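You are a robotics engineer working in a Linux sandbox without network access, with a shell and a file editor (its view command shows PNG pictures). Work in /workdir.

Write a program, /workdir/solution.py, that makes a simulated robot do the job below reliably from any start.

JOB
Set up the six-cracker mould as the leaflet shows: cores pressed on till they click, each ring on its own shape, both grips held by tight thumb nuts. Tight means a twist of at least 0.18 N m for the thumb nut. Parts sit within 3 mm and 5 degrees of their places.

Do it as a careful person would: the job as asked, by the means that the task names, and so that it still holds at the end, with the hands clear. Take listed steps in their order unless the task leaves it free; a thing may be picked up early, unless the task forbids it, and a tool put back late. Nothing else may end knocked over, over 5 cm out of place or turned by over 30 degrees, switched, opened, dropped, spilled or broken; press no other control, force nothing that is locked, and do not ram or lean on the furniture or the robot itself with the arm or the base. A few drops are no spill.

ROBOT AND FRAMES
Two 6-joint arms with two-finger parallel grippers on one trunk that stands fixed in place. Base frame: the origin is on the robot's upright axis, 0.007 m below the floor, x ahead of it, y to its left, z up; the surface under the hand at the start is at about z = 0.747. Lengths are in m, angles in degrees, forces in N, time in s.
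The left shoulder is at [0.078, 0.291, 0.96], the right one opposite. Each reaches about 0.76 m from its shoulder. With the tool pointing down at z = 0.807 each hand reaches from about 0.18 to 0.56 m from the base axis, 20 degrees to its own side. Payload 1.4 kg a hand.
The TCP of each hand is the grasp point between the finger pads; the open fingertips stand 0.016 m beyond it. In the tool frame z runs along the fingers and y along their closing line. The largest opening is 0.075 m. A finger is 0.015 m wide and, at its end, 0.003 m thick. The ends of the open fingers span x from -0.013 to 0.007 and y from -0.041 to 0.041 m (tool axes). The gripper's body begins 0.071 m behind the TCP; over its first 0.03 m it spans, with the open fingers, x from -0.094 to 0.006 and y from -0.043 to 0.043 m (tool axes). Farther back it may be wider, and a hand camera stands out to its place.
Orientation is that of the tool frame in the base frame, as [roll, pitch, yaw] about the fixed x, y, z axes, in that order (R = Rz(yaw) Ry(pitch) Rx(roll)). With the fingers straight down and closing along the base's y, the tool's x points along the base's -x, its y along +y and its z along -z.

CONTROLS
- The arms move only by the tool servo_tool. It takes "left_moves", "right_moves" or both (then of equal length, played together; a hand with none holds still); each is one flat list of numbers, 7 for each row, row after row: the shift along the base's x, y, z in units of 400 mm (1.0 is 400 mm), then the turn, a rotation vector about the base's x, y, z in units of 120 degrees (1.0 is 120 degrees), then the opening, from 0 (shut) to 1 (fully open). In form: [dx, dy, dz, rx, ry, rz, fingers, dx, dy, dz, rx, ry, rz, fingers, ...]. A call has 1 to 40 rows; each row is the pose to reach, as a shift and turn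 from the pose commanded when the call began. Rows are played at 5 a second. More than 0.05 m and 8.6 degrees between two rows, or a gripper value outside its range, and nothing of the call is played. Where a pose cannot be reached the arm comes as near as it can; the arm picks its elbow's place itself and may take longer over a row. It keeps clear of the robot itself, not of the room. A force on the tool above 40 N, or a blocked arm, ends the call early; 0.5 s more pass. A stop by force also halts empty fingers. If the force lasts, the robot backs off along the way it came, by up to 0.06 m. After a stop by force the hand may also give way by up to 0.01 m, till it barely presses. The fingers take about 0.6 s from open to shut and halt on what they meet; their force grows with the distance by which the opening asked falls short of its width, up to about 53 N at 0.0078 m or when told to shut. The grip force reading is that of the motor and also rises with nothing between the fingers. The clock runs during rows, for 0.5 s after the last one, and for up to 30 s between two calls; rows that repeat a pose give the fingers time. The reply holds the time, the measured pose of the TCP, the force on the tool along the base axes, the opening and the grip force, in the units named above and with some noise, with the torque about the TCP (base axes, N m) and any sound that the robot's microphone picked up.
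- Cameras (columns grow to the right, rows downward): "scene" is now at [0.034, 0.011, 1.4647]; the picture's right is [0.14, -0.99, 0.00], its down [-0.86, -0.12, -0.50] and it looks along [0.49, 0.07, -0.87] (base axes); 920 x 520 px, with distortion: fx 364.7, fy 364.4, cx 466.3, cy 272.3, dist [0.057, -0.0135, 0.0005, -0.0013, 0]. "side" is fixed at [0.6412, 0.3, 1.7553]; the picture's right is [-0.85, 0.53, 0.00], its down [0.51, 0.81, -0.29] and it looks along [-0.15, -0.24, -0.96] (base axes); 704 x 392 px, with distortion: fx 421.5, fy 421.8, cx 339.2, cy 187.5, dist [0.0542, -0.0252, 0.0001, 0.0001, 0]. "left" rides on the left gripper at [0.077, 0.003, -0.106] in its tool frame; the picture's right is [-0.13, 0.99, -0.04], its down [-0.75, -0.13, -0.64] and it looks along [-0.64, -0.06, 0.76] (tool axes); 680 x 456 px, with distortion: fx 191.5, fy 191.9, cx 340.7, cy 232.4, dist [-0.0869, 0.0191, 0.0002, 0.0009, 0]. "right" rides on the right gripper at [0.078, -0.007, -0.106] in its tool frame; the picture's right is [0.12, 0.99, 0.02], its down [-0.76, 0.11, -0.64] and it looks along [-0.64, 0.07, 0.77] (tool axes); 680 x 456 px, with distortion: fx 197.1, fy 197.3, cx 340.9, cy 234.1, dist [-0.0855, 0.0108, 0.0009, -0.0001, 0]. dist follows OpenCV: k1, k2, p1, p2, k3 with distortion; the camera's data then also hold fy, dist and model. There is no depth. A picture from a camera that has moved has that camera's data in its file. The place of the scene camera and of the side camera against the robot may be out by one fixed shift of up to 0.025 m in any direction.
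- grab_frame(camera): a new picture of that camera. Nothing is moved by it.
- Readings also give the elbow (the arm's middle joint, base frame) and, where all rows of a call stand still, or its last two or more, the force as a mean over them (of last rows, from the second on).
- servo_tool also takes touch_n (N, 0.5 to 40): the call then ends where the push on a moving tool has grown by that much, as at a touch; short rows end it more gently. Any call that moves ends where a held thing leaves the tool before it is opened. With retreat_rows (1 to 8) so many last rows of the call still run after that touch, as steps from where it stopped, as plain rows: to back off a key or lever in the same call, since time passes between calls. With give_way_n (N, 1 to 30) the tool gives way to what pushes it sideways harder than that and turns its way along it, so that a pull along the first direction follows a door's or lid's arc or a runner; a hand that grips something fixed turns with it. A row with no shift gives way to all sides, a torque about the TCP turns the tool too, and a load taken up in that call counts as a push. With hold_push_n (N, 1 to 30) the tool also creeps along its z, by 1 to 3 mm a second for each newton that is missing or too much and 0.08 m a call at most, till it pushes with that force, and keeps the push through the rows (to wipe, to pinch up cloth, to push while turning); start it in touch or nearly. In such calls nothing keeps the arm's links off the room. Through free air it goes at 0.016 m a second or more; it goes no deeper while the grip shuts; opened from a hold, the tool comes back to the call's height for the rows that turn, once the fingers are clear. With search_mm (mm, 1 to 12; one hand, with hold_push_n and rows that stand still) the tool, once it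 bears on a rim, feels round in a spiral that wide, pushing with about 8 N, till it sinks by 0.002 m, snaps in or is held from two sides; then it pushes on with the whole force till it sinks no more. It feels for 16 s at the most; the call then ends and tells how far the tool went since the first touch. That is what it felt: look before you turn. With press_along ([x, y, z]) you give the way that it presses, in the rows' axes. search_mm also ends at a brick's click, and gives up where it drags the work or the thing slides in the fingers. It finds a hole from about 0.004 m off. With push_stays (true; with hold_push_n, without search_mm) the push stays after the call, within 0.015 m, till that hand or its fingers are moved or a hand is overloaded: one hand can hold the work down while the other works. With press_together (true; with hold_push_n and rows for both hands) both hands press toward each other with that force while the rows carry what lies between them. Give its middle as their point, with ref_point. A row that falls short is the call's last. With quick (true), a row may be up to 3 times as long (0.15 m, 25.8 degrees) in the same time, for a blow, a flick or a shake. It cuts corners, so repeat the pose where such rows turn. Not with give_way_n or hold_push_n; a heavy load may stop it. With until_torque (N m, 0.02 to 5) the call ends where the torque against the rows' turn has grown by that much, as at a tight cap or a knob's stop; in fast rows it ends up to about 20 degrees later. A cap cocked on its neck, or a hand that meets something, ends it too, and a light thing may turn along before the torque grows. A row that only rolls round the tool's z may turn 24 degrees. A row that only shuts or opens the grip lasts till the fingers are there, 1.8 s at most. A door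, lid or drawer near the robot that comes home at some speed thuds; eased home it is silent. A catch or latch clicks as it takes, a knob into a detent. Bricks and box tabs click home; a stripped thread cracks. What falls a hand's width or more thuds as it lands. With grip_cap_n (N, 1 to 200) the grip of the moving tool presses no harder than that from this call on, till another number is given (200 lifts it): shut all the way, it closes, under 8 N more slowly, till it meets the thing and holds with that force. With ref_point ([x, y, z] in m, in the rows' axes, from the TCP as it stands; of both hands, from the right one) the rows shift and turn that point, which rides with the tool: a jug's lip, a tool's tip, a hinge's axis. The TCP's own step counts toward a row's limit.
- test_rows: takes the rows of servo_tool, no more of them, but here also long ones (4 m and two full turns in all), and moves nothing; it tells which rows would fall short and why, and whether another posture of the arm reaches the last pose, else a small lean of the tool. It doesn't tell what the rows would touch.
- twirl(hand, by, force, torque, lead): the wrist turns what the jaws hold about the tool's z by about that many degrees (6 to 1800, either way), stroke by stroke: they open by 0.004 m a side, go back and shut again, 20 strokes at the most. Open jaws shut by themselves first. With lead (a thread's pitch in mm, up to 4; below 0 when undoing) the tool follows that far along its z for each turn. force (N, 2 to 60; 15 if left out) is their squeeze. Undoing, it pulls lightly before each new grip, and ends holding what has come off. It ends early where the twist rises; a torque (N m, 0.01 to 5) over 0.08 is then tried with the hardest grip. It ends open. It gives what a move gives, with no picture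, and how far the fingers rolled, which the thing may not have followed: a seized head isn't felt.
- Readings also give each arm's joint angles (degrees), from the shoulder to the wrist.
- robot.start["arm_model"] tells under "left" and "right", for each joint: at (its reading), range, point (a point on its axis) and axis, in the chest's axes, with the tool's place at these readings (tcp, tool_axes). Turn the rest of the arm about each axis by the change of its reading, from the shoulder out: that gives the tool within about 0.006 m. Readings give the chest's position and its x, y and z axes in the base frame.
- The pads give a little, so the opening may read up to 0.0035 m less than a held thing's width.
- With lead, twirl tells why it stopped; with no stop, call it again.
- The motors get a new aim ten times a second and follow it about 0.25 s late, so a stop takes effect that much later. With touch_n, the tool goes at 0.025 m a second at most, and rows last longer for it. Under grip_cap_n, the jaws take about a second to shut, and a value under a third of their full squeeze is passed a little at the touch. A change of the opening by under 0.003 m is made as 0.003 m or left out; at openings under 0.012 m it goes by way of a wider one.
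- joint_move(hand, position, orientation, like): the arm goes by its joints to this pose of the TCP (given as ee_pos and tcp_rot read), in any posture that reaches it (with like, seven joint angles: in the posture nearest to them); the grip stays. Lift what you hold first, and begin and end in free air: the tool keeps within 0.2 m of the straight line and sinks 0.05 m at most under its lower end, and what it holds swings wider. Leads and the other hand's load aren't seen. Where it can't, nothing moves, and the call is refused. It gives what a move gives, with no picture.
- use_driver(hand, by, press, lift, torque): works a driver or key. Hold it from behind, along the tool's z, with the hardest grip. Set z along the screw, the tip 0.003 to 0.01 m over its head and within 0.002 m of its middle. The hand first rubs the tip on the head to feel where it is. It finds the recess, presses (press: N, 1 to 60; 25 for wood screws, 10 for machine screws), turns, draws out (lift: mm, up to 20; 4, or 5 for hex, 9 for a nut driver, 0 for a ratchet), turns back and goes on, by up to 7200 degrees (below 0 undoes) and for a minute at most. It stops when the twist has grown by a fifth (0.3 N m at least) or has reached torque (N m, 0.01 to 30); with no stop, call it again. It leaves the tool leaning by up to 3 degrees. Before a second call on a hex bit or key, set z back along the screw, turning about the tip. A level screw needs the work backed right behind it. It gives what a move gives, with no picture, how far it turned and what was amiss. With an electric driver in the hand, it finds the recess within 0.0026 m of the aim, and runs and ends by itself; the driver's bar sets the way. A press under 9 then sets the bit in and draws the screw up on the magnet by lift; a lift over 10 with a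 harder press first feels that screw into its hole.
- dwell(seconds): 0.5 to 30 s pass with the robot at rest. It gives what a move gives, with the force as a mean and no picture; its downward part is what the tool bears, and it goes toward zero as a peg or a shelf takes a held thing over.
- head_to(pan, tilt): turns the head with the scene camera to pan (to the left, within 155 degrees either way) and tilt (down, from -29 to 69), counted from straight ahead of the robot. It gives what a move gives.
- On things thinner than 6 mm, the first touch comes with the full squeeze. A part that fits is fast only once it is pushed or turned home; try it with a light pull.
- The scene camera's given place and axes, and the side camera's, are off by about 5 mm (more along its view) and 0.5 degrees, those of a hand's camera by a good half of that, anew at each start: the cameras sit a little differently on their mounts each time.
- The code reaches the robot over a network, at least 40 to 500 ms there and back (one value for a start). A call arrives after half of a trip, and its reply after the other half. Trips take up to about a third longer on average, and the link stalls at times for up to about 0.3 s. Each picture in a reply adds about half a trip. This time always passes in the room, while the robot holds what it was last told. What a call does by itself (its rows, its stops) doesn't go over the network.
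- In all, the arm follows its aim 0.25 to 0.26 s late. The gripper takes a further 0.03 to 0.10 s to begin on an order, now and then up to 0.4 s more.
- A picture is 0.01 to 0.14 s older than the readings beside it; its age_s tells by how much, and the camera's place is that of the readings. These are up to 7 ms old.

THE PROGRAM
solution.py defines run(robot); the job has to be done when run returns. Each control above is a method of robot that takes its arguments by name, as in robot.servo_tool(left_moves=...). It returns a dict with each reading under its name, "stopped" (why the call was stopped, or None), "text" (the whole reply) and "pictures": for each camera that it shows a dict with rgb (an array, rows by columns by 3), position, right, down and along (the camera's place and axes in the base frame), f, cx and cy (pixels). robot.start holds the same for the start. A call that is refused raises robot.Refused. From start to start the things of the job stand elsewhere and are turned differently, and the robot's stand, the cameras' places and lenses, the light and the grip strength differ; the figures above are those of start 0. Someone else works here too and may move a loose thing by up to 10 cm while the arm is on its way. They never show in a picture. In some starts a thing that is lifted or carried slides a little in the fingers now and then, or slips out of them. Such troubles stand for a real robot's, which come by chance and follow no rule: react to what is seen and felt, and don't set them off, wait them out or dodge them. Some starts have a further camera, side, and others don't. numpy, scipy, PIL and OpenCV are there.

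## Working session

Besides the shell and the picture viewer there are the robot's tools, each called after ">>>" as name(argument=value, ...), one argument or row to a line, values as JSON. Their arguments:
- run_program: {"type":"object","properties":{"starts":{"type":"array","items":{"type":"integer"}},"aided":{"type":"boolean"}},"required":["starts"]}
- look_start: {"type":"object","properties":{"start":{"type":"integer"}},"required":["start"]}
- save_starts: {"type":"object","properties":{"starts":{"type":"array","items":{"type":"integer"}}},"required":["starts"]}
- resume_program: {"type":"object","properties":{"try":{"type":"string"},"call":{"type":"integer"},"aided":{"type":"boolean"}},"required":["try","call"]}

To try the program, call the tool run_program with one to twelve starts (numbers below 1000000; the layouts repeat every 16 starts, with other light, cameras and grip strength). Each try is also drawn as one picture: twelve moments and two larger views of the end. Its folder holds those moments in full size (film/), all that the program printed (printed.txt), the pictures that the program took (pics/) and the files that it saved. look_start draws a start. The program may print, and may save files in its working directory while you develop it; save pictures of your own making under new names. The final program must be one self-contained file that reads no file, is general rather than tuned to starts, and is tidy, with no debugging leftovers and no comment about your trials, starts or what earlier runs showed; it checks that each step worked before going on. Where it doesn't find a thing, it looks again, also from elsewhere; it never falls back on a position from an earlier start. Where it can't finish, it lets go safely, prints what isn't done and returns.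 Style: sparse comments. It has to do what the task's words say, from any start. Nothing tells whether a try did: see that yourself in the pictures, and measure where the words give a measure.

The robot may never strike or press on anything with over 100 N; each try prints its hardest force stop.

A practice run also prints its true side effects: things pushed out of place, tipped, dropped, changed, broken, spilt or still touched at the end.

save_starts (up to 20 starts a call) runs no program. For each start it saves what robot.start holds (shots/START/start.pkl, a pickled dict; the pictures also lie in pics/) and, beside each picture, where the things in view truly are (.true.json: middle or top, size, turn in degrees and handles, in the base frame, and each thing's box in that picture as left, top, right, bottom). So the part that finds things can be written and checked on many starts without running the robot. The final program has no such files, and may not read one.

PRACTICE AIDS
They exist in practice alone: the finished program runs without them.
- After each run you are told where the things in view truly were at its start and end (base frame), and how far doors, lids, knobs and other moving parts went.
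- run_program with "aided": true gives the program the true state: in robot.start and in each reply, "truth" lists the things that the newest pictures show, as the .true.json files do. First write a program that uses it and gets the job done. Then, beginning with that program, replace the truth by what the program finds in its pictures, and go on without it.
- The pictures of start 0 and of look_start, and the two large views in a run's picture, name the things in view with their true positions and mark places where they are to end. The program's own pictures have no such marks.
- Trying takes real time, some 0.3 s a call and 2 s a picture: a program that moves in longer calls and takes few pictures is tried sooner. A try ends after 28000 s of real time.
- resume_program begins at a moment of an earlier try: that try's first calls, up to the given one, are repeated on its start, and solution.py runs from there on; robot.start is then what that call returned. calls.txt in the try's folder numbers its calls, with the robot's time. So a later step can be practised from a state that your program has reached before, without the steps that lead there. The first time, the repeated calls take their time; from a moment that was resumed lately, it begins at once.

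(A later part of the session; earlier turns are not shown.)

```bash
cd /workdir && cat dev/src/g_plan.py dev/src/j_job.py
```

```text
# ---------------------------------------------------------------- choosing grasps and places

LEANS = rad(np.arange(0, 51, 5))
AZIMUTHS = rad(np.arange(0, 360, 15))
PLAY = np.array([0.010, 0.0065, 0.004])
WALL_OPENING = 0.023
Move = namedtuple("Move", "cost arm part lean pick place seat by_ends", defaults=[None] * 7)
NO_MOVE = Move(np.inf)


def cheapest(moves):
    return min(moves, key=lambda move: move.cost, default=NO_MOVE)


def hand_points(arm, opening):
    """Points on the hand, each with the room it needs below and beside it."""
    rows = []
    for back in (0, 0.004, 0.008, 0.013, 0.019, 0.027, 0.037, 0.047, 0.057, 0.064, 0.069, 0.071, 0.082):
        rear, outer = -np.interp(back, (0, 0.057, 0.066, 0.071), (0.004, 0.057, 0.073, 0.095)), opening / 2 + 0.003 + 0.26 * back
        for x, y in ((0.007, opening / 2), (rear, opening / 2), (0.007, outer), (rear / 2, outer), (rear, outer)):
            rows += [(x, side * y, 0.015 - back, 0.05 * back, 0.07 * back) for side in (-1, 1)]
    rows += [(x, y, -0.071, 0.005, 0.008) for x in (-0.094, -0.07, 0.006) for y in np.linspace(-0.043, 0.043, 5)]
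    rows += [(x, y, -0.1, 0.005, 0.008) for x in (-0.094, 0.006) for y in (-0.043, 0, 0.043)]
    for lens in (arm.mount[:3, 3], (0.075, 0, -0.114)):
        rows += [(*lens, 0.015, 0.011), (*lens, 0.008, 0.018)]
    return np.array(rows + [(*-TOOL, 0.055, 0.045)])


def tip_drop(lean):
    """How far the finger tips reach below the pinch."""
    return 0.007 * np.cos(lean) + 0.006 * abs(np.sin(lean))


class Room:
    """For any point over the bench, how far it is sideways from the nearest thing that reaches its height."""

    def __init__(self, bench, but=None):
        heights = bench.relief(but)
        self.corner, self.levels = bench.corner, np.unique(heights[::2, ::2])
        cells = [cv2.distanceTransform((heights <= z).astype(np.uint8), cv2.DIST_L2, 5) for z in (0, *self.levels)]
        self.fields = (np.minimum(cells, 200) - 0.5) * MAP_CELL

    def free(self, X, below=0.0):
        i, j = np.moveaxis(np.clip((X - self.corner)[..., :2] / MAP_CELL + 0.5, 0, MAP_SIZE - 1).astype(int), -1, 0)
        return self.fields[np.searchsorted(self.levels, X[..., 2] - below), i, j]

    def clearance(self, T, points):
        return (self.free(apply(T, points[:, :3]), points[:, 3]) - points[:, 4]).min(-1)

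    def rate(self, arm, T, width):
        """The cost of each hand pose round something of this width, infinite where it won't do, and the opening to use."""
        openings = np.clip(width + 2 * PLAY, 0, FULL_GAP)
        costs, reached = np.full(T.shape[:-2] + PLAY.shape, np.inf), arm.spare(T) > rad(1.5)
        for i, opening in enumerate(openings):
            room, spare = np.minimum(self.clearance(T[reached], hand_points(arm, opening)), PLAY[i]), arm.spare(T[reached], opening)
            cost = 3 * (1 - room / PLAY[0]) ** 4 + 5 * np.maximum(1 - room / 0.003, 0) + 2 * np.maximum(1 - spare / rad(14), 0) ** 2
            costs[..., i][reached] = np.where((room > 0) & (spare > rad(1.5)), cost, np.inf)
        return costs.min(-1), openings[costs.argmin(-1)]


def lean_cost(lean):
    return ((lean - rad(20)) / rad(30)) ** 2


def vagueness(arm, lean, T):
    """A hand that leans far sees poorly what it holds, and a stretched arm comes to rest far off its aim."""
    return 1.5 * max((lean - rad(35)) / rad(7), 0) ** 2 + 4 * max(1 - arm.spare(T) / rad(8), 0)


def grasps(part, T, leans, by_ends=False):
    """Hand poses, by lean and azimuth, that take a part at pose T. A lying one is first taken towards its lower end."""
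    leans, along = np.reshape(leans, (-1, 1)), angle_of(T[:, 2])
    if abs(T[2, 2]) >= 0.5:
        level = T if T[2, 2] > 0 else T @ pose(R=rot_x(np.pi))
        return level @ hand_pose(part.pinch, part.azimuths, leans)
    point = T[:3, 3] + np.maximum(tip_drop(leans) + 0.0012 - part.half_width, 0)[..., None] * UP
    if by_ends:
        aside = np.outer([0, 0.004, -0.004] * 2, heading(along + np.pi / 2))
        return hand_pose(point + aside + 0.0015 * UP, along + np.repeat([np.pi / 2, -np.pi / 2], 3), leans)
    return hand_pose(point + 0.002 * T[:3, 2], along + np.array([np.pi, 0]), leans)


def wall_pose(point, azimuth, lean, roll, opening=0.0):
    """The hand, rolled onto its side, with the tip of its lower finger at a point."""
    return hand_pose(point, azimuth, lean, roll) @ pose([0.004, np.sign(roll) * opening / 2, -0.007])


class Planner:
    """The ways to move one part, as things lie now. It is not put down near a part that is to be shunned."""

    def __init__(self, bench, hands, part, shunned=None):
        self.bench, self.hands, self.part, self.shunned, self.room = bench, hands, part, shunned, Room(bench, part)
        xs, ys = (np.arange(-half + 0.024, half - 0.02, 0.016) for half in bench.board_half)
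        spots = apply(bench.board, list(itertools.product(xs, ys, [0])))
        around = self.space(spots) - part.half_width
        good = (around > 0.011) & ~bench.in_lane(spots, part) & (norm((spots - part.middle)[:, :2], axis=1) > 0.02 * (part.failures > 0))
        self.spots = spots[good]
        self.spot_costs = 2 * np.maximum(1 - around[good] / 0.045, 0) ** 2 + norm(self.spots - part.middle, axis=1)
        self.whim, self.rate_spots = np.random.default_rng(part.failures), functools.cache(self.rate_spots)

    def space(self, X):
        """The free board round these points."""
        space = np.minimum(self.room.free(X + 0.003 * UP), self.bench.inset(X))
        return np.minimum(space, norm(X - self.shunned.middle, axis=-1) - self.shunned.half_width - 0.04) if self.shunned else space

    def rate(self, arm, T, by_ends=False):
        """After failures some chance enters, so that another way gets tried."""
        costs = self.room.rate(arm, T, self.part.width(by_ends))[0]
        return costs + 0.5 * min(self.part.failures, 3) * self.whim.random(costs.shape)

    def best_by_lean(self, arm, T, leans):
        poses = grasps(self.part, T, leans)
        ahead = poses[..., 1, 1] * np.cos(arm.bearing(T[:3, 3])) - poses[..., 0, 1] * np.sin(arm.bearing(T[:3, 3]))
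        costs = self.rate(arm, poses) + 0.3 * (1 - ahead)
        return costs.min(1), poses[np.arange(len(poses)), costs.argmin(1)]

    def seatings(self, seats):
        """For each arm and lean, the best way into one of the seats, as yet without a pick."""
        for arm in self.hands:
            ways = [(*self.best_by_lean(arm, self.bench.plate @ seat.place, LEANS), seat) for seat in seats]
            for i, lean in enumerate(LEANS):
                move = cheapest(Move(costs[i] + lean_cost(lean) + vagueness(arm, lean, places[i]), arm, self.part, lean, None, places[i], seat)
                                for costs, places, seat in ways)
                if move.cost < np.inf:
                    yield move

    def to_seat(self, seats):
        moves = []
        for move in self.seatings(seats):
            (cost,), (pick,) = self.best_by_lean(move.arm, self.part.T, move.lean)
            moves.append(move._replace(cost=move.cost + cost, pick=pick))
        return cheapest(moves)

    def spot_poses(self, lean, lying):
        height = max(tip_drop(lean) + 0.0012, self.part.half_width) if lying else self.part.half_height + self.part.pinch[2]
        return hand_pose(self.spots[:, None] + height * UP, AZIMUTHS, lean)

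    def rate_spots(self, arm, lean, lying, by_ends=False):
        return self.rate(arm, self.spot_poses(lean, lying), by_ends)

    def handiness(self, seats):
        """For each spot and azimuth, the cost of bringing the upright part from there into a seat."""
        seatings = sorted(self.seatings(seats), key=lambda move: move.cost)
        takers = [move for arm in self.hands for move in [m for m in seatings if m.arm is arm][:2]]
        takers = takers or [Move(0, arm, lean=rad(40)) for arm in self.hands]
        costs = np.min([move.cost + self.rate_spots(move.arm, move.lean, False) for move in takers], 0)
        return np.min([np.roll(costs, int(round(a / AZIMUTHS[1])), 1) for a in self.part.azimuths], 0)

    def best_spot(self, arm, lean, lying, later=0, by_ends=False):
        costs = self.rate_spots(arm, lean, lying, by_ends) + later + self.spot_costs[:, None]
        if self.part.kind == "grip":
            axis = self.spots[:, None, None] + np.linspace(-0.055, 0.055, 7)[:, None] * heading(AZIMUTHS)[:, None]
            costs[self.space(axis).min(-1) < 0.024] = np.inf
        return (costs.min(), self.spot_poses(lean, lying).reshape(-1, 4, 4)[costs.argmin()]) if costs.size else (np.inf, None)

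    def to_spot(self, seats):
        """A move to a free spot on the board that leaves the part upright, or a step nearer to that."""
        later = np.minimum(self.handiness(seats), 8)
        if self.part.lying:
            return cheapest(move for arm in self.hands for move in (*self.uprightings(arm, later), *self.turnings(arm, later)))
        moves = []
        for arm in self.hands:
            leans = LEANS[[0, 2, 4, 6, 8, 9, 10]] if self.part.upright else rad([45, 50])
            for lean, cost, pick in zip(leans, *self.best_by_lean(arm, self.part.T, leans)):
                if cost < np.inf:
                    more, place = self.best_spot(arm, lean, False, later) if self.part.upright else self.best_spot(arm, rad(-25), True)
                    moves.append(Move(cost + more + lean_cost(lean), arm, self.part, lean, pick, place))
        return cheapest(moves)

    def put_aside(self, arm):
        """Where to put down a part that is in the hand, so that it stands if that can be had."""
        axis = arm.hold[:3, 2]
        lean = np.arctan2(-axis[0], -axis[2])
        lying = not rad(-35) < lean < rad(55)
        cost, place = self.best_spot(arm, np.clip(wrap(lean + np.pi / 2, np.pi) if lying else lean, rad(-35), rad(50)), lying)
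        return place if cost < np.inf else None

    def by_wall(self, arm):
        """How to take a ring by its near wall: the hand's pose open and shut, the ring's pose in it, and where to put it down."""
        ring, ways = self.part, []
        turn, lean, height = mesh(rad([0, 10, -10, 20, -20]), rad(np.arange(20, 66, 5)), (0.005, 0.009, 0.013))
        for normal, roll in itertools.product(ring.body.normals, rad([90, -90])):
            ahead, foot = -ring.T[:3, :3] @ normal, ring.half_width * normal - ring.half_height * UP
            if ahead @ heading(arm.bearing(ring.middle)) > 0.65:
                tips, azimuth = apply(ring.T, foot) + height[:, None] * UP, angle_of(ahead) + turn
                picks = wall_pose(tips - 0.005 * ahead, azimuth, lean, roll, WALL_OPENING)
                costs = self.room.rate(arm, picks, WALL_OPENING - 2 * PLAY[-1])[0] + 3 * lean + 3 * abs(turn) + 200 * height
                i = (costs + 0.3 * ring.failures * self.whim.random(costs.shape)).argmin()
                shut = wall_pose(tips[i] - 0.002 * UP, azimuth[i], lean[i], roll)
                ways.append((costs[i], roll, picks[i], shut, inv(wall_pose(foot + height[i] * UP, angle_of(-normal), 0, roll))))
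        cost, roll, *poses = min(ways, key=lambda way: way[0], default=(np.inf, 0))
        spot, azimuth, lean = mesh(range(len(self.spots)), AZIMUTHS, rad([0, 10, 20]))
        places = wall_pose(self.spots[spot] + 0.005 * UP - ring.half_width * heading(azimuth), azimuth, lean, roll)
        costs = cost + self.room.rate(arm, places, ring.body.wall)[0] + self.spot_costs[spot] + 2 * lean
        if costs.min(initial=np.inf) == np.inf:
            raise Trouble(f"a {ring.kind} ring is out of reach")
        note('wall', ring.kind, arm.name, 'distance %.3f' % arm.distance(ring.middle), 'lean', deg([np.pi - tilt_of(poses[0]), lean[costs.argmin()], roll]).round(), 'cost %.1f %.1f' % (cost, costs.min()), mm(places[costs.argmin()][:3, 3]))  # dev
        return *poses, places[costs.argmin()]

    def stroke(self, point):
        """The arm, lean and run of azimuths that turn a nut at this point farthest clockwise in one grip."""
        ways = []
        for arm, lean in itertools.product(self.hands, LEANS):
            azimuths = arm.bearing(point) + rad(np.arange(77, -78, -7))
            costs = self.room.rate(arm, hand_pose(point, azimuths, lean), self.part.width())[0]
            for limit in (0.15, 0.5, 1.2):
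                for first, last in np.nonzero(np.diff(np.r_[False, costs < limit, False]))[0].reshape(-1, 2):
                    worth = np.log(last - first) - limit - abs(lean - rad(15)) + 0.2 * self.part.failures * self.whim.random()
                    ways += [(worth, arm, lean, azimuths[first:last])] * int(last - first > 6)
        if not ways:
            raise Trouble("there is no room to turn a nut")
        return max(ways, key=lambda way: way[0])[1:]

    def uprightings(self, arm, later):
        """The hand swings a lying part most of the way up, and it rocks the rest."""
        leans = np.arange(-40, 56, 5)
        picks = grasps(self.part, self.part.T, rad(leans))
        stand = functools.cache(lambda lean: self.best_spot(arm, rad(lean), False, later))
        for ((i, flipped), cost), rest in itertools.product(np.ndenumerate(self.rate(arm, picks)), (0, 5, 10, 15, 20)):
            lean = leans[i] + (90 - rest) * (1 if flipped else -1)
            if cost < np.inf and -40 <= lean <= 50:
                yield Move(cost + stand(lean)[0] + (rest / 14) ** 2, arm, self.part, rad(leans[i]), picks[i, flipped], stand(lean)[1])

    def turnings(self, arm, later):
        """A lying part, taken by its sides or by its ends, is laid where it can be stood up next."""
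        steep = np.min([self.rate_spots(hand, rad(45), True) for hand in self.hands], 0) + later.min(initial=8) + 3
        for by_ends, lean in itertools.product((False, True), rad([-20, 0, 15, 30, 40])):
            picks = grasps(self.part, self.part.T, lean, by_ends)[0]
            for pick, cost in zip(picks, self.rate(arm, picks, by_ends)):
                if cost < np.inf:
                    turn = azimuth_of(pick) - angle_of(-self.part.T[:, 2])
                    more, place = self.best_spot(arm, lean, True, np.roll(steep, round(turn / AZIMUTHS[1]), 1), by_ends)
                    off = norm(apply(pick, PINCH) - self.part.middle)
                    yield Move(cost + more + lean_cost(lean) / 4 + 100 * off, arm, self.part, lean, pick, place, None, by_ends)


# ---------------------------------------------------------------- the job

EASY_REACH = {"grip": 0.60, "nut": 0.575}
MOST_SETBACKS, MOST_ROUNDS = 8, 40


class Job(Worker):
    """Decides what to do next."""

    busy = origin = None

    @property
    def drawn(self):
        return -(inv(self.origin) @ self.bench.plate)[0, 3]

    def within_reach(self, seat, draw=0.0):
        point = apply(self.bench.plate, seat.place[:3, 3] - [draw, 0, 0])
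        return min(arm.distance(point) for arm in self.hands) < EASY_REACH.get(seat.kind, 0.62)

    def plan_draw(self, seats):
        """Settles how far the plate is to be drawn up to bring these seats within easy reach."""
        draw = min((d for d in np.arange(0, 0.12, 0.005) if all(self.within_reach(seat, d) for seat in seats)), default=0.12)
        self.bench.draw = draw if draw > 0.017 and len(self.hands) > 1 else 0.0
        note('k %.3f draw %.3f' % (self.bench.k, self.bench.draw), 'board', mm(self.bench.board_half))  # dev

    def deliver(self, part, seats, shunned=None):
        """Brings a part into one of the seats by as many moves as that needs; with no seats, just out of the way."""
        self.busy = part
        for _ in range(5):
            if not part.inspected:
                self.inspect(part)
            planner = Planner(self.bench, self.hands, part, shunned)
            move = planner.to_seat(seats) if part.upright else NO_MOVE
            if move.cost > 3:
                detour = planner.to_spot(seats)
                move = cheapest([move, detour._replace(cost=detour.cost + 1.5)])
            note('MOVE', self.robot.n, part.kind, mm(part.middle), 'tilt %.0f' % deg(tilt_of(part.T)), 'cost %.1f' % move.cost, move.cost < np.inf and (move.arm.name, int(round(deg(move.lean))), int(deg(azimuth_of(move.pick))), str(move.seat), mm(move.place[:3, 3]).tolist(), int(deg(azimuth_of(move.place))), int(180 - deg(tilt_of(move.place)))))  # dev
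            if move.cost == np.inf:
                return False
            self.take(move)
            if move.seat:
                self.put_in(move)
                return True
            self.set_down(move.arm, move.place)
            if not seats:
                return True
        raise Trouble(f"a {part.kind} does not get to its place")

    def make_room(self, part):
        """Moves one of a part's neighbours away from it; tells whether there was one that could be moved."""
        others = sorted((other for other in self.bench.loose if other is not part), key=lambda other: other.distance(part.middle))
        return any(self.deliver(other, [], part) for other in others if other.distance(part.middle) < part.half_width + 0.04)

    def draw_plate(self):
        """Clears the way for the plate, and once that is clear draws it up."""
        bench = self.bench
        self.sweep()
        parts = [part for part in sorted(bench.loose, key=lambda p: p.failures)
                 if part.kind != "grip" and part.failures < 3 and (bench.in_lane(part.middle, part) or bench.on_brink(part))]
        if not any(self.deliver(part, []) for part in parts) and not any(map(self.make_room, parts)):
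            self.slide_plate(-bench.draw)
            bench.draw = 0.0

    def free(self, part):
        """Does something about a part that cannot be taken as it lies; tells whether there was anything to do."""
        bench, arm = self.bench, self.nearest_hand(part.middle)
        self.busy = part
        if part.kind in SIDES and arm.distance(part.middle) > 0.62:
            self.fetch(part)
        elif not part.verified:
            self.locate(part, [self.look_at(arm, part.middle, height=0.08)], 0.025)
        elif self.drawn > 0.015 and bench.over_plate(part.middle + (part.half_width + 0.025) * bench.plate[:3, 0]):
            self.slide_plate(min(self.drawn, 0.03))
        else:
            return self.make_room(part)
        return True

    def advance(self, step):
        """Does one thing towards a step of the leaflet."""
        bench = self.bench
        for seat in step:
            if seat.part and not seat.finished:
                self.busy = seat.part
                return self.tighten(seat) if seat.kind == "nut" else self.press_again(seat)
        seats = [seat for seat in step if not seat.part and (not bench.draw or seat.kind == "core" and self.within_reach(seat))]
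        if not seats:
            return self.draw_plate()
        parts = [part for part in bench.loose if any(seat.kind == part.kind for seat in seats)]
        parts.sort(key=lambda p: (p.failures, not bench.on_brink(p), p.lying, self.nearest_hand(p.middle).distance(p.middle)))
        if any(self.deliver(part, [seat for seat in seats if seat.kind == part.kind]) for part in parts) or any(map(self.free, parts)):
            return None
        bench.phantoms = []
        self.sweep()
        raise Trouble(f"no part for the {seats[0]} can be had")

    def attempt(self, action, *arguments):
        """Tries an action and tells whether it worked; after a failure the hands are brought clear."""
        self.busy = None
        try:
            action(*arguments)
        except (Trouble, self.robot.Refused) as trouble:
            note('TROUBLE', self.robot.n, trouble, [f.name for f in _tb.extract_tb(trouble.__traceback__)][1:])  # dev
            self.setbacks += 1
            if self.busy:
                self.busy.failures += 1
            if self.setbacks > MOST_SETBACKS:
                raise
            print(f"Trying again: {trouble}")
            self.attempt(self.recover)
            return False
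        return True

    def insist(self, action):
        while not self.attempt(action):
            continue
        self.setbacks = 0

    def complete(self, step):
        if self.bench.steps.index(step) < self.skip: return  # dev
        for _ in range(MOST_ROUNDS):
            if all(seat.finished for seat in step):
                return
            self.attempt(self.survey)
            save(self, ' '.join(str(int(sum(s.done for s in st))) for st in self.bench.steps))  # dev
            if self.attempt(self.advance, step):
                self.setbacks = 0
        raise Trouble("a step of the leaflet makes no headway")

    def put_back(self):
        self.survey()
        if self.drawn > 0.03:
            self.slide_plate(self.drawn - 0.01)
            self.survey()

    def prepare(self):
        self.insist(self.get_bearings)
        self.attempt(self.sweep)
        self.origin = self.bench.plate
        self.plan_draw([seat for seat in self.bench.seats if seat.kind != "nut"])

    def assemble(self):
        *steps, nuts = self.bench.steps
        for step in steps:
            self.complete(step)
        self.plan_draw([seat for seat in nuts if not seat.part])
        self.complete(nuts)
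        self.insist(self.put_back)

    def withdraw(self):
        for action in (self.recover, self.overview):
            with contextlib.suppress(Trouble, self.robot.Refused):
                action()


def run(robot):
    job = Job(robot)
    try:
        job.prepare()
        job.assemble()
    except (Trouble, robot.Refused) as trouble:
        print(f"Stopping: {trouble}")
        job.withdraw()
    undone = [str(seat) for seat in (job.bench.seats if job.bench else sum(leaflet_steps(1), [])) if not seat.done]
    print("Not done: " + ", ".join(undone) if undone else "The mould is set up.")
```

```bash
cd /workdir && cat dev/src/h_cell.py
```

```text
# ---------------------------------------------------------------- looking and getting about

# Reach, bearing off the plate, height, azimuth, lean and roll of the views in which a hand gets to know its errors.
CALIBRATION_VIEWS = [
    (0.50, 0, 0.15, 0, 35, 0), (0.58, 0, 0.12, 0, 45, 0), (0.50, 18, 0.11, -50, 30, 20), (0.44, 12, 0.10, -30, 15, 0),
    (0.38, 25, 0.10, -45, 5, 0), (0.36, 0, 0.17, 0, 35, 0), (0.42, -12, 0.10, 30, 15, 0), (0.50, -14, 0.11, 45, 30, -20),
    (0.53, 0, 0.09, 0, 20, 25), (0.44, 0, 0.08, 0, 0, 0), (0.38, -10, 0.08, 75, -5, 0), (0.52, 5, 0.08, -10, 15, -25)]
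WORK_HEIGHT = 0.775
CUBE = np.array(list(itertools.product((-1, 1), repeat=3)))


class Cell:
    """The robot at the bench: what it sees and how it gets about."""

    def __init__(self, robot):
        self.robot, self.arms = robot, [Arm(robot, "left"), Arm(robot, "right")]
        self.palette, self.head_error = Palette(), np.eye(4)
        self.bench, self.hands, self.centre = None, [], np.array([0.6, 0, WORK_HEIGHT])
        self.setbacks, self.whim = 0, np.random.default_rng(0)

    def route(self, arm, goal):
        """Swings to these joint angles, lifted at the shoulder as little as clears everything."""
        ways = [np.array([arm.q, goal]) - [0, lift, 0, 0, 0, 0] for lift in rad([0, 2, 4, 7, 10, 14, 19, 25])]
        blocked = [0]
        if self.bench and arm in self.hands:
            room, points = Room(self.bench, arm.held), hand_points(arm, max(arm.gap, arm.opening))
            if arm.held:
                load = apply(arm.hold, np.vstack([arm.held.bulk * [share, share, 1] for share in (0.2, 0.6, 1)]))
                points = np.vstack([points, np.pad(load, ((0, 0), (0, 2)))])
            qs = np.array([np.linspace(*way, 30) for way in ways])
            clearance = room.clearance(arm.footing @ forward(arm.side, qs + arm.joint_error(goal, 0)), points + [0, 0, 0, 0.018, 0.012])
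            blocked = (clearance < 0).sum(1) + (body_clearance(arm.side, qs, max(arm.gap, arm.opening)) < 0.004).sum(1)
        way = ways[np.argmin(blocked)]
        arm.swing(*(way if way is not ways[0] else []), goal)

    def park(self, arm):
        outward = np.clip(rad(30) - arm.side * arm.bearing(self.centre), 0, rad(50))
        q = np.r_[-outward, rad([-15, 90, 65, 0, 0])]
        if abs(arm.q - q).max() > rad(4):
            self.route(arm, q)

    def approach(self, arm, T, height=0.0, lift=0.0, alone=True):
        """Brings the hand to some height over a pose, and higher still by a lift at the shoulder."""
        for other in self.arms:
            if alone and other is not arm:
                self.park(other)
        self.route(arm, arm.above(arm.solve(T), height) - [0, lift, 0, 0, 0, 0])

    def overview(self):
        for arm in self.arms:
            self.park(arm)
        picture = self.robot.grab_frame(camera="scene")["pictures"]["scene"]
        view = View(picture, self.head_error @ camera_pose(picture), self.palette)
        view.hide(TRUNK_CORNER * CUBE[1::2], 2)
        for arm in self.arms:
            tool, _, joints = chain(arm.side, arm.q)
            joints = [arm.root - 0.03 * UP, *joints[1:5], apply(tool, PALM.mean(0))]
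            for ends in zip(joints, joints[1:]):
                view.hide(np.vstack([end + 0.042 * CUBE for end in ends]), 2)
        return view

    def face_plate(self):
        for pan in (None, 0, 35, -35):
            if pan is not None:
                self.robot.head_to(pan=pan, tilt=50)
            view = self.overview()
            fit = find_plate(view, WORK_HEIGHT, 1, 0.15)
            if fit:
                self.centre = view.on_level(view.project(fit.T[:3, 3]), WORK_HEIGHT)[0]
                self.robot.head_to(pan=float(deg(angle_of(self.centre))), tilt=55)
                return
        raise Trouble("the plate is not to be seen")

    def tour(self, arm):
        """Pictures of the plate from many postures."""
        shots = []
        for reach, off, height, azimuth, lean, roll in CALIBRATION_VIEWS:
            bearing = arm.bearing(self.centre) - arm.side * rad(off)
            place = (arm.root + min(reach, arm.distance(self.centre) - 0.02) * heading(bearing)) * [1, 1, 0]
            T = hand_pose(place + (WORK_HEIGHT + height) * UP, bearing - arm.side * rad(azimuth), rad(lean), arm.side * rad(roll))
            if arm.spare(T, FULL_GAP) > rad(1):
                self.approach(arm, T)
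                shots.append(arm.shoot())
        return shots

    def get_bearings(self):
        """Calibrates the arms and the cameras on the plate and finds the parts."""
        self.face_plate()
        self.hands = [arm for arm in self.arms if arm.distance(self.centre) < 0.8]
        shots, sightings, tips, plate = {arm: self.tour(arm) for arm in self.hands}, [], {}, None
        for arm in self.hands:
            views = [arm.view(*shot) for shot in shots[arm]]
            pixels = find_finger_tips(views, arm.gap)
            if pixels is not None:
                tips[arm] = (views[0], arm.gap, pixels)
            for shot, view in zip(shots[arm], views):
                fit = find_plate(view, WORK_HEIGHT, 1, 1)
                if fit:
                    sightings.append(Sighting(arm, shot, view, Fit([view], pad_tops(1), fit.T, [1] * 6, reaches=(2, 2))))
                    plate = fit.T
            note('calibration', arm.name, len(views), sum(s.arm is arm for s in sightings), arm in tips)  # dev
            if sum(s.arm is arm for s in sightings) < 5:
                raise Trouble(f"the {arm.name} hand does not find the plate")
        bench = Bench(*calibrate(sightings, tips, plate))
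        view = self.overview()
        fit = find_plate(view, bench.plate[2, 3], bench.k, 0.15)
        if not fit:
            raise Trouble("the plate is not to be seen")
        level = pose(fit.T[:3, 3], rot_z(yaw_of(fit.T)))
        error = bench.plate @ inv(Fit([view], pad_tops(bench.k), level, [0.03] * 3 + [1e-4, 1e-4, 0.1], reaches=(2, 2)).T)
        self.head_error, view.T = error @ self.head_error, error @ view.T
        for _ in range(2):
            bench.learn_colours([view])
            bench.find_board(view)
            bench.parts = []
            bench.survey(view)
        for arm in self.hands:
            bench.learn_colours([arm.view(*shot) for shot in shots[arm]])
        bench.map_clutter(view)
        self.bench = bench

    def survey(self):
        view = self.overview()
        self.bench.track_plate(view)
        self.bench.fit_board(view)
        self.bench.survey(view)
        snap(view, [(p.shape, p.T) for p in self.bench.loose], 'survey', 200)  # dev
        audit(self)  # dev

    def look_at(self, arm, point, side=None, height=0.055):
        """A picture of a point from near by: low down, and from along the line of this azimuth if one is given."""
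        beyond, lean, azimuth = mesh((0, 0.025, 0.05), LEANS[::2], AZIMUTHS)
        poses = hand_pose(point + height * UP + beyond[:, None] * heading(azimuth), azimuth, lean)
        costs = Room(self.bench).rate(arm, poses, FULL_GAP)[0] + 3 * (arm.spare(poses, FULL_GAP) < rad(5)) + 20 * beyond
        costs += lean_cost(lean - rad(15)) - 0.3 * np.cos(azimuth - arm.bearing(point)) + 0.5 * self.setbacks * self.whim.random(costs.shape)
        if side is not None:
            costs += 6 * np.sin(azimuth - side) ** 2
        if costs.min() == np.inf:
            raise Trouble("a place cannot be looked at")
        arm.opening = FULL_GAP
        self.approach(arm, poses[costs.argmin()])
        return arm.look()

    def nearest_hand(self, point):
        return min(self.hands, key=lambda arm: abs(arm.distance(point) - 0.4))

    def sweep(self):
        """The hands look over the board for what the head does not find."""
        bench = self.bench
        for y, x in itertools.product((0.7, 0, -0.7), (-0.7, 0.3)):
            if any(bench.missing(kind) for kind in COUNTS):
                point = apply(bench.board, [*bench.board_half * (x, y), 0])
                arm = self.nearest_hand(point)
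                point += (np.clip(arm.distance(point), 0.24, 0.58) - arm.distance(point)) * heading(arm.bearing(point))
                view = self.look_at(arm, point, height=0.14)
                bench.add_missing(view, 0.1, 0.55)
                snap(view, [(p.shape, p.T) for p in bench.loose], 'sweep', 220)  # dev
        bench.search_afield |= any(bench.missing(kind) for kind in COUNTS)

    def sight(self, part, views, radius):
        """Fits a loose part to a hand's pictures of it; tells whether it shows in them."""
        fit = self.bench.match(views, part, views[0].project(part.middle), radius)
        for view in views: snap(view, [(part.shape, fit.T if fit else part.T)], f'{part.kind} {fit.merit if fit else 0:.2f}')  # dev
        if fit: note('  locate', part.kind, mm(fit.T[:3, 3] - part.middle), 'tilt %.0f merit %.2f' % (deg(tilt_of(fit.T)), fit.merit))  # dev
        if not fit or fit.merit < 0.26:
            return False
        part.T, part.verified = fit.T, True
        return True

    def locate(self, part, views, radius):
        if not self.sight(part, views, radius):
            self.bench.parts.remove(part)
            self.bench.phantoms.append(part.middle)
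            raise Trouble(f"a {part.kind} is not where it was seen")

    def inspect(self, core):
        """Tells from two sides whether a core stands or lies, and at which end its hole is."""
        arm = self.nearest_hand(core.middle)
        views = [self.look_at(arm, core.middle, angle_of(core.T[:, 2]) + np.pi / 2 if core.lying else arm.bearing(core.middle) + np.pi / 4)]
        self.bench.align(views[0], core.middle)
        views.append(self.look_at(arm, core.middle, azimuth_of(arm.tool) + np.pi / 2))
        self.locate(core, views, 0.008)
        if hole_darkness(views[0], core)[1] < 0.65 > hole_darkness(views[1], core)[1] and core.lying:
            views = [self.look_at(arm, core.middle, angle_of(core.T[:, 2]), 0.04), *views]
            self.locate(core, views, 0.003)
        end, squareness, darkness = max((hole_darkness(view, core) for view in views), key=lambda found: found[1])
        note('  hole', arm.name, 'lying' if core.lying else 'standing', 'cos %.2f dark %.2f' % (squareness, darkness))  # dev
        if (darkness > 0.25) == (end > 0):
            core.T = core.T @ pose(R=rot_x(np.pi))
        core.inspected = True
```

```bash
cd /workdir && cat dev/src/i_handling.py
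```

```text
# ---------------------------------------------------------------- handling the parts

class Worker(Cell):
    """The single operations of the job. Each checks its result and raises Trouble if it failed."""

    def regrasp(self, move):
        """The planned grasp adapted to where the part is now seen, and the opening for it."""
        poses = grasps(move.part, move.part.T, move.lean, move.by_ends)[0]
        costs, openings = Room(self.bench, move.part).rate(move.arm, poses, move.part.width(move.by_ends))
        turns = abs(wrap(np.array([azimuth_of(T) for T in poses]) - azimuth_of(move.pick)))
        costs = np.where(turns < rad(50), costs + 3 * turns, np.inf)
        if costs.min() == np.inf:
            raise Trouble(f"there is no room to take a {move.part.kind}")
        return poses[costs.argmin()], openings[costs.argmin()]

    def take(self, move):
        arm, part = move.arm, move.part
        arm.opening = FULL_GAP
        self.approach(arm, move.pick, 0.04, rad(3.5))
        first = arm.look()
        self.bench.align(first, part.middle)
        self.locate(part, [first], 0.007)
        T, opening = self.regrasp(move)
        arm.fingers(opening)
        for tolerance in (0.003, 0.004, 0.005):
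            middle = part.middle
            arm.land(T, 0.04, free=True)
            self.sight(part, [first, arm.look()], 0.003)
            T = shifted(T, part.middle - middle)
            miss = apply(arm.tool, PINCH) - apply(T, PINCH)
            note('  landed', mm(miss @ rot_z(azimuth_of(T))), 'opening', mm(opening))  # dev
            if norm(miss) < tolerance:
                break
            arm.rise(0.03)
        else:
            raise Trouble(f"the hand does not get to a {part.kind}")
        hold = pose((inv(arm.tool) @ part.T)[:3, 3] * [1, 0, 1], (inv(T) @ part.T)[:3, :3])
        if not arm.clasp(part.width(move.by_ends)):
            raise Trouble(f"the fingers did not close on a {part.kind}")
        arm.held, arm.hold = part, hold
        arm.rise(0.04)
        self.check_hold(arm, arm.look(), 0.002, 0.0015)

    def check_hold(self, arm, view, level_sigma, height_sigma):
        """Fits the held part anew, for it may have slid in the fingers."""
        part = arm.held
        if not arm.gripping:
            raise Trouble(f"a {part.kind} slipped out of the fingers")
        sigma = [level_sigma, 0.0003, height_sigma, 0.005, 0.04, 0.01]
        fit = Fit([view], part.shape, view.tool @ arm.hold, sigma, reaches=(8, 5, 3, 2), axes=rot_z(azimuth_of(view.tool)))
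        snap(view, [(part.shape, fit.T)], f'held {fit.merit:.2f} {fit.count}')  # dev
        d = difference(fit.T, view.tool @ arm.hold).reshape(2, 3) @ rot_z(azimuth_of(view.tool)); note('  held', mm(d[0]), deg(d[1]).round(1), 'merit %.2f' % fit.merit, 'gap', mm(arm.gap - arm.width))  # dev
        if part.kind == "nut":
            arm.hold = inv(view.tool) @ find_bore(view, part, view.tool @ arm.hold)[0]
        elif fit.merit > 0.3:
            arm.hold = inv(view.tool) @ fit.T

    def let_go(self, arm):
        """Takes the load off the arm, opens as far as there is room and lifts the hand away."""
        part, arm.held = arm.held, None
        arm.relax()
        arm.fingers(Room(self.bench, part).rate(arm, shifted(arm.tool, 0.004 * UP), arm.gap + 0.001)[1])
        arm.rise(0.035)

    def set_down(self, arm, place):
        part = arm.held
        self.approach(arm, place, 0.04)
        self.check_hold(arm, arm.look(), 0.001, 0.002)
        T = shifted(place, (self.bench.board[2, 3] - 0.003 - apply(place @ arm.hold, part.bulk)[:, 2].min()) * UP)
        arm.land(T, 0.04)
        arm.bear(arm.solve(T), 1.5)
        note('  set down', mm(difference(arm.tool, T)[:3]), 'tilt %.0f' % deg(tilt_of(part.T)))  # dev
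        self.let_go(arm)
        part.settle(self.bench.board[2, 3])

    def plate_seen(self, view):
        """The plate's pose as it appears to a hand, with that arm's errors in it."""
        fit = self.bench.fit_plate(view, [0.004, 0.004, 0.004, 0.008, 0.008, 0.015], (12, 8, 5, 3, 2))
        if fit.count < 25 or fit.found < 0.3:
            raise Trouble("the hand does not find the plate")
        return fit.T

    def sight_seat(self, arm, seat):
        """The plate, the held part's offset from its seat, and the direction from that part to the camera."""
        view = arm.look()
        self.check_hold(arm, view, 0.0007, 0.002)
        plate, middle = self.plate_seen(view), (view.tool @ arm.hold)[:3, 3]
        return plate, middle - (plate @ seat.place)[:3, 3], (view.eye - middle) / norm(view.eye - middle)

    def insert(self, move):
        """Brings the held part onto its pin, pad or stud, and returns the joint angles at which it is home.

        One camera tells poorly how far off a small part is held. One that misses rests at a known height, which tells it."""
        arm, part, seat = move.arm, move.part, move.seat
        self.approach(arm, move.place, seat.clear + 0.03)
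        arm.land(shifted(move.place, (seat.clear + 0.01) * UP), 0.02, free=True)
        plate = self.sight_seat(arm, seat)[0]
        note('  plate seen', mm(difference(plate @ seat.place, self.bench.plate @ seat.place)))  # dev
        T, drift, doubt, arm.sounds = move.place, np.zeros(3), 12.0 * seat.small, []
        for step in seat.tries:
            T = seat.hand_for(plate, T, arm.hold)
            aside = step * heading(azimuth_of(T))
            home = shifted(T, aside - drift)
            arm.land(shifted(home, (seat.entry - 0.003) * UP), seat.clear - seat.entry + 0.022)
            arm.bear(arm.solve(home), 3)
            seen, off, sight = self.sight_seat(arm, seat)
            moved = ((seen - plate) @ seat.place)[:3, 3] * [1, 1, 0]
            axes = rot_z(azimuth_of(T)); note('  peck', self.robot.n, part.kind, mm(off @ axes), 'aimed', mm(step), 'drift', mm(drift @ axes)[:2], 'moved', mm(moved @ axes)[:2], 'motor', mm(difference(arm.tool, home)[:3] @ axes))  # dev
            plate, drift = shifted(plate, moved), drift + 0.4 * np.clip(off + moved - aside, -0.003, 0.003) * [1, 1, 0]
            height = seat.clear - 0.006
            while not seat.small and seat.sunk < off[2] < height:
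                arm.wiggle(shifted(home, off[2] * UP), 3)
                arm.bear(arm.solve(home), 3)
                height, off = off[2] - 0.001, self.sight_seat(arm, seat)[1]
                note('  wiggle', self.robot.n, part.kind, mm(off @ axes))  # dev
            if off[2] < seat.sunk and norm(off[:2]) < 0.006 and (not seat.small or norm(np.cross(off - 0.001 * UP, sight)) < 0.003):
                seat.part, part.seat, part.failures = part, seat, 0
                return arm.solve(home)
            if abs(seat.entry - off[2]) < 0.0035:
                gain = doubt * sight[2] / (doubt * sight[2] ** 2 + 1)
                arm.hold, doubt = shifted(arm.hold, gain * (seat.entry - off[2]) * sight @ T[:3, :3]), doubt * (1 - gain * sight[2]) / 2
            arm.rise(max(seat.entry - off[2], 0) + 0.008)
        raise Trouble(f"the {seat} does not go on")

    def press(self, arm, seat, home):
        for force in (13, 20, 26, 31, 35):
            if arm.sounds or arm.bear(home, force, may_stop=True)["stopped"]:
                break
            note('  press', force, arm.sounds, self.robot.last[arm.name + '_contact_force'], mm(difference(arm.tool, arm.true_pose(home))[:3]))  # dev
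        seat.done = any("snap" in sound or "click" in sound for sound in arm.sounds)
        arm.bear(home, 0)

    def press_again(self, seat):
        """Takes hold of a part that is not quite home and presses it once more."""
        part = seat.part
        move = Planner(self.bench, self.hands, part).to_seat([seat])
        if move.cost == np.inf:
            raise Trouble(f"the {seat} is out of reach")
        arm = move.arm
        arm.opening = self.regrasp(move)[1]
        self.approach(arm, move.place, 0.035)
        T = self.plate_seen(arm.look()) @ inv(self.bench.plate) @ move.place
        arm.land(T)
        home, arm.hold, arm.sounds = arm.solve(T), inv(T) @ part.T, []
        if arm.clasp(part.width()) and part.kind == "core":
            self.press(arm, seat, home)
            low = arm.tool[2, 3]
            arm.bear(home, -4)
            seat.done |= arm.tool[2, 3] < low + 0.004
            arm.bear(home, 3)
        elif arm.gripping:
            arm.wiggle(T, 3)
            arm.bear(home, 8)
        self.let_go(arm)
        self.confirm(arm, seat)

    def confirm(self, arm, seat):
        """Looks whether a part that the hand has left sits as it should."""
        part, view = seat.part, arm.look()
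        part.T, place = self.bench.plate @ seat.place, self.plate_seen(view) @ seat.place
        shape = [part.body.filled()] if part.body.wall else part.shape
        fit = Fit([view], shape, place, [0.0007, 0.0007, 0.003, 0.04, 0.04, 0.03], self.bench.solids(part), (6, 4, 2))
        off = inv(place) @ fit.T
        snap(view, [(shape, fit.T)], f'seated {fit.merit:.2f}')  # dev
        note('  confirm', self.robot.n, seat, mm(off[:3, 3]), 'tilt %.1f merit %.2f' % (deg(tilt_of(off)), fit.merit))  # dev
        if fit.merit < 0.18 and not seat.done:
            seat.vacate()
            raise Trouble(f"the {seat} has left its place")
        if not seat.small:
            seat.done = off[2, 3] < seat.sunk and tilt_of(off) < rad(4.5)
        if not seat.done and part.kind != "nut":
            raise Trouble(f"the {seat} is not home")

    def put_in(self, move):
        arm, seat = move.arm, move.seat
        home = self.insert(move)
        if seat.kind == "core":
            self.press(arm, seat, home)
        self.let_go(arm)
        self.confirm(arm, seat)

    def tighten(self, seat):
        """Runs a nut down its stud, stroke by stroke, and twists it tight."""
        nut = seat.part
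        pinch = seat.place[:3, 3] + nut.pinch + (0.002 - self.bench.k * NUT_TRAVEL) * UP
        arm, lean, azimuths = Planner(self.bench, self.hands, nut).stroke(apply(self.bench.plate, pinch))
        note('tighten', seat, arm.name, deg(lean).round(), deg(azimuths[[0, -1]]).round())  # dev
        opening = arm.opening = nut.width() + 0.014
        self.approach(arm, hand_pose(apply(self.bench.plate, pinch), azimuths[0], lean), 0.035)
        point = apply(self.plate_seen(arm.look()), pinch)
        arm.land(hand_pose(point, azimuths[0], lean))
        turned_by, idle_twists = 0.0, [0.08]
        for _ in range(60):
            if not arm.clasp(nut.width(), 40):
                break
            note('  grip', self.robot.n, mm(apply(arm.tool, PINCH) - point), mm(arm.gap), 'twist', arm.twist)  # dev
            stopped = servo({arm: arm.tracing(hand_pose(point, azimuths, lean), 2)}, may_stop=True, until_torque=0.21)["stopped"]
            turned_by += wrap(azimuths[0] - azimuth_of(arm.tool))
            note('  stroke', self.robot.n, deg(turned_by).round(), mm(apply(arm.tool, PINCH) - point), 'twist', arm.twist, (stopped or '')[:18])  # dev
            if stopped or arm.twist > np.median(idle_twists) + 0.12:
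                seat.done = self.twist_tight(arm, point, lean, azimuths, opening, np.median(idle_twists))
            else:
                idle_twists.append(arm.twist)
            if seat.done or turned_by > rad(9 * 360):
                break
            self.swing_back(arm, point, lean, azimuths[0], opening)
        self.let_go(arm)
        self.confirm(arm, seat)
        if not seat.done:
            raise Trouble(f"the {seat} does not get tight")

    def swing_back(self, arm, point, lean, azimuth, opening):
        """Opens, and turns the hand about a nut to a new azimuth."""
        arm.relax(opening)
        turn = wrap(azimuth - azimuth_of(arm.tool))
        shares = np.linspace(0, 1, int(abs(turn) / rad(7)) + 3)
        heights = 0.005 * np.minimum(3 * np.sin(np.pi * shares), 1)[:, None]
        servo({arm: arm.tracing(hand_pose(point + heights * UP, azimuth + (shares - 1) * turn, lean))})
        for _ in range(3):
            short = point[2] - apply(arm.tool, PINCH)[2]
            if abs(short) > 0.0025:
                servo({arm: [arm.above(arm.aim, short)] * 2})

    def twist_tight(self, arm, point, lean, azimuths, opening, idle_twist):
        """Turns on in small steps until the twist is well over the one asked for; tells whether it got there."""
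        start = min(azimuths.mean() + rad(25), azimuths[0])
        self.swing_back(arm, point, lean, start, opening)
        arm.fingers(0)
        twists = [0.0]
        for azimuth in np.arange(start, max(start - rad(70), azimuths[-1]), -rad(3)):
            servo({arm: arm.tracing(hand_pose(point, azimuth - rad([0, 3]), lean))})
            twists.append(arm.twist - max(idle_twist, 0.08))
            if np.mean(twists[-2:]) > FIRM_TWIST or (len(twists) > 6 and max(twists[-3:]) < 0.06):
                break
        note('  twists', np.array(twists), idle_twist, arm.sounds)  # dev
        return np.mean(twists[-2:]) > FIRM_TWIST

    def plate_holds(self, distance):
        """How each hand takes the plate to slide it: by a near dowel, or by the grip on that."""
        bench, room = self.bench, Room(self.bench)
        for arm, seat in zip(self.arms, bench.steps[2]):
            height, width = (0.008, 0.036) if seat.part else (0.005, 0.006)
            poses = bench.plate @ hand_pose(bench.k * np.array([-DOWEL_X, -arm.side * STUD_Y, height]), 0, LEANS)
            costs, openings = room.rate(arm, poses, bench.k * width)
            costs[arm.spare(shifted(poses, (distance + 0.015) * bench.plate[:3, 0])) < 0] += 10
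            best = (costs + lean_cost(LEANS - rad(25))).argmin()
            if costs[best] == np.inf:
                raise Trouble("there is no room to take the plate")
            yield arm, poses[best], openings[best], bench.k * width

    def slide_plate(self, distance):
        """Both hands lead the plate away from the robot by a distance."""
        bench, way, holds = self.bench, self.bench.plate[:3, 0], {}
        for arm, T, opening, width in list(self.plate_holds(distance)):
            arm.opening = opening
            self.approach(arm, T, 0.035, alone=False)
            holds[arm] = self.plate_seen(arm.look()) @ inv(bench.plate) @ T
            arm.land(holds[arm])
            note('  at plate', mm(difference(arm.tool, holds[arm])[:3]))  # dev
            if not arm.clasp(width):
                raise Trouble("the fingers did not close on the plate")
            note('slide', mm(distance), arm.name, deg(np.pi - tilt_of(T)).round(), mm(arm.gap), 'board', mm(bench.board[:2, 3]))  # dev
        told = np.zeros(2)
        for _ in range(5):
            short = distance - np.array([(arm.tool - T)[:3, 3] @ way for arm, T in holds.items()])
            note('  short', mm(short), 'told', mm(told))  # dev
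            if short.mean() * np.sign(distance) < 0.007:
                break
            goal = np.clip(told + short * (0.6 if told.any() else 1), distance - 0.035, distance + 0.035)
            steps, told = np.linspace(told, goal, int(abs(short).max() / 0.004) + 3).T, goal
            servo({arm: [arm.leading(T, s, distance, way) for s in own] for (arm, T), own in zip(holds.items(), steps)})
        servo({arm: np.linspace(arm.aim, arm.q, 4) for arm in holds})
        bench.move_plate(shifted(bench.plate, np.mean([(arm.tool - T)[:3, 3] for arm, T in holds.items()], 0)))
        for arm in holds:
            self.let_go(arm)

    def fetch(self, ring):
        """Takes a ring that is too far to be spanned by its near wall, and puts it down within reach."""
        arm = min(self.hands, key=lambda hand: hand.distance(ring.middle))
        arm.opening = FULL_GAP
        self.approach(arm, Planner(self.bench, self.hands, ring).by_wall(arm)[0], 0, rad(6))
        self.locate(ring, [arm.look()], 0.015)
        astride, shut, hold, place = Planner(self.bench, self.hands, ring).by_wall(arm)
        arm.opening = WALL_OPENING
        self.approach(arm, astride, 0, rad(3.5))
        arm.land(astride, 0.025)
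        note('  at wall', mm(difference(arm.tool, astride)[:3])); snap(arm.look(), [(ring.shape, ring.T)], 'wall')  # dev
        arm.bear(arm.solve(shut), 0.5)
        ring.verified = False
        if not arm.clasp(ring.body.wall + 0.001, 30):
            raise Trouble(f"the fingers missed the wall of a {ring.kind} ring")
        note('  wall gap', mm(arm.gap), mm(difference(arm.tool, shut)[:3])); snap(arm.look(), [(ring.shape, arm.tool @ hold)], 'wall')  # dev
        arm.held, arm.hold = ring, hold
        arm.rise(0.03)
        self.check_hold(arm, arm.look(), 0.003, 0.004)
        self.set_down(arm, place)

    def recover(self):
        """Puts down what a hand still holds and lifts the hands off the work."""
        for arm in self.arms:
            arm.read(self.robot.dwell(seconds=0.5))
            part = arm.held
            if part and not part.seat and arm.gripping:
                arm.relax()
                arm.rise(0.03)
                place = Planner(self.bench, self.hands, part).put_aside(arm)
                if place is not None:
                    self.set_down(arm, place)
            if self.bench and arm.tool[2, 3] < self.bench.plate[2, 3] + 0.05:
                self.let_go(arm)
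            arm.held = None
```

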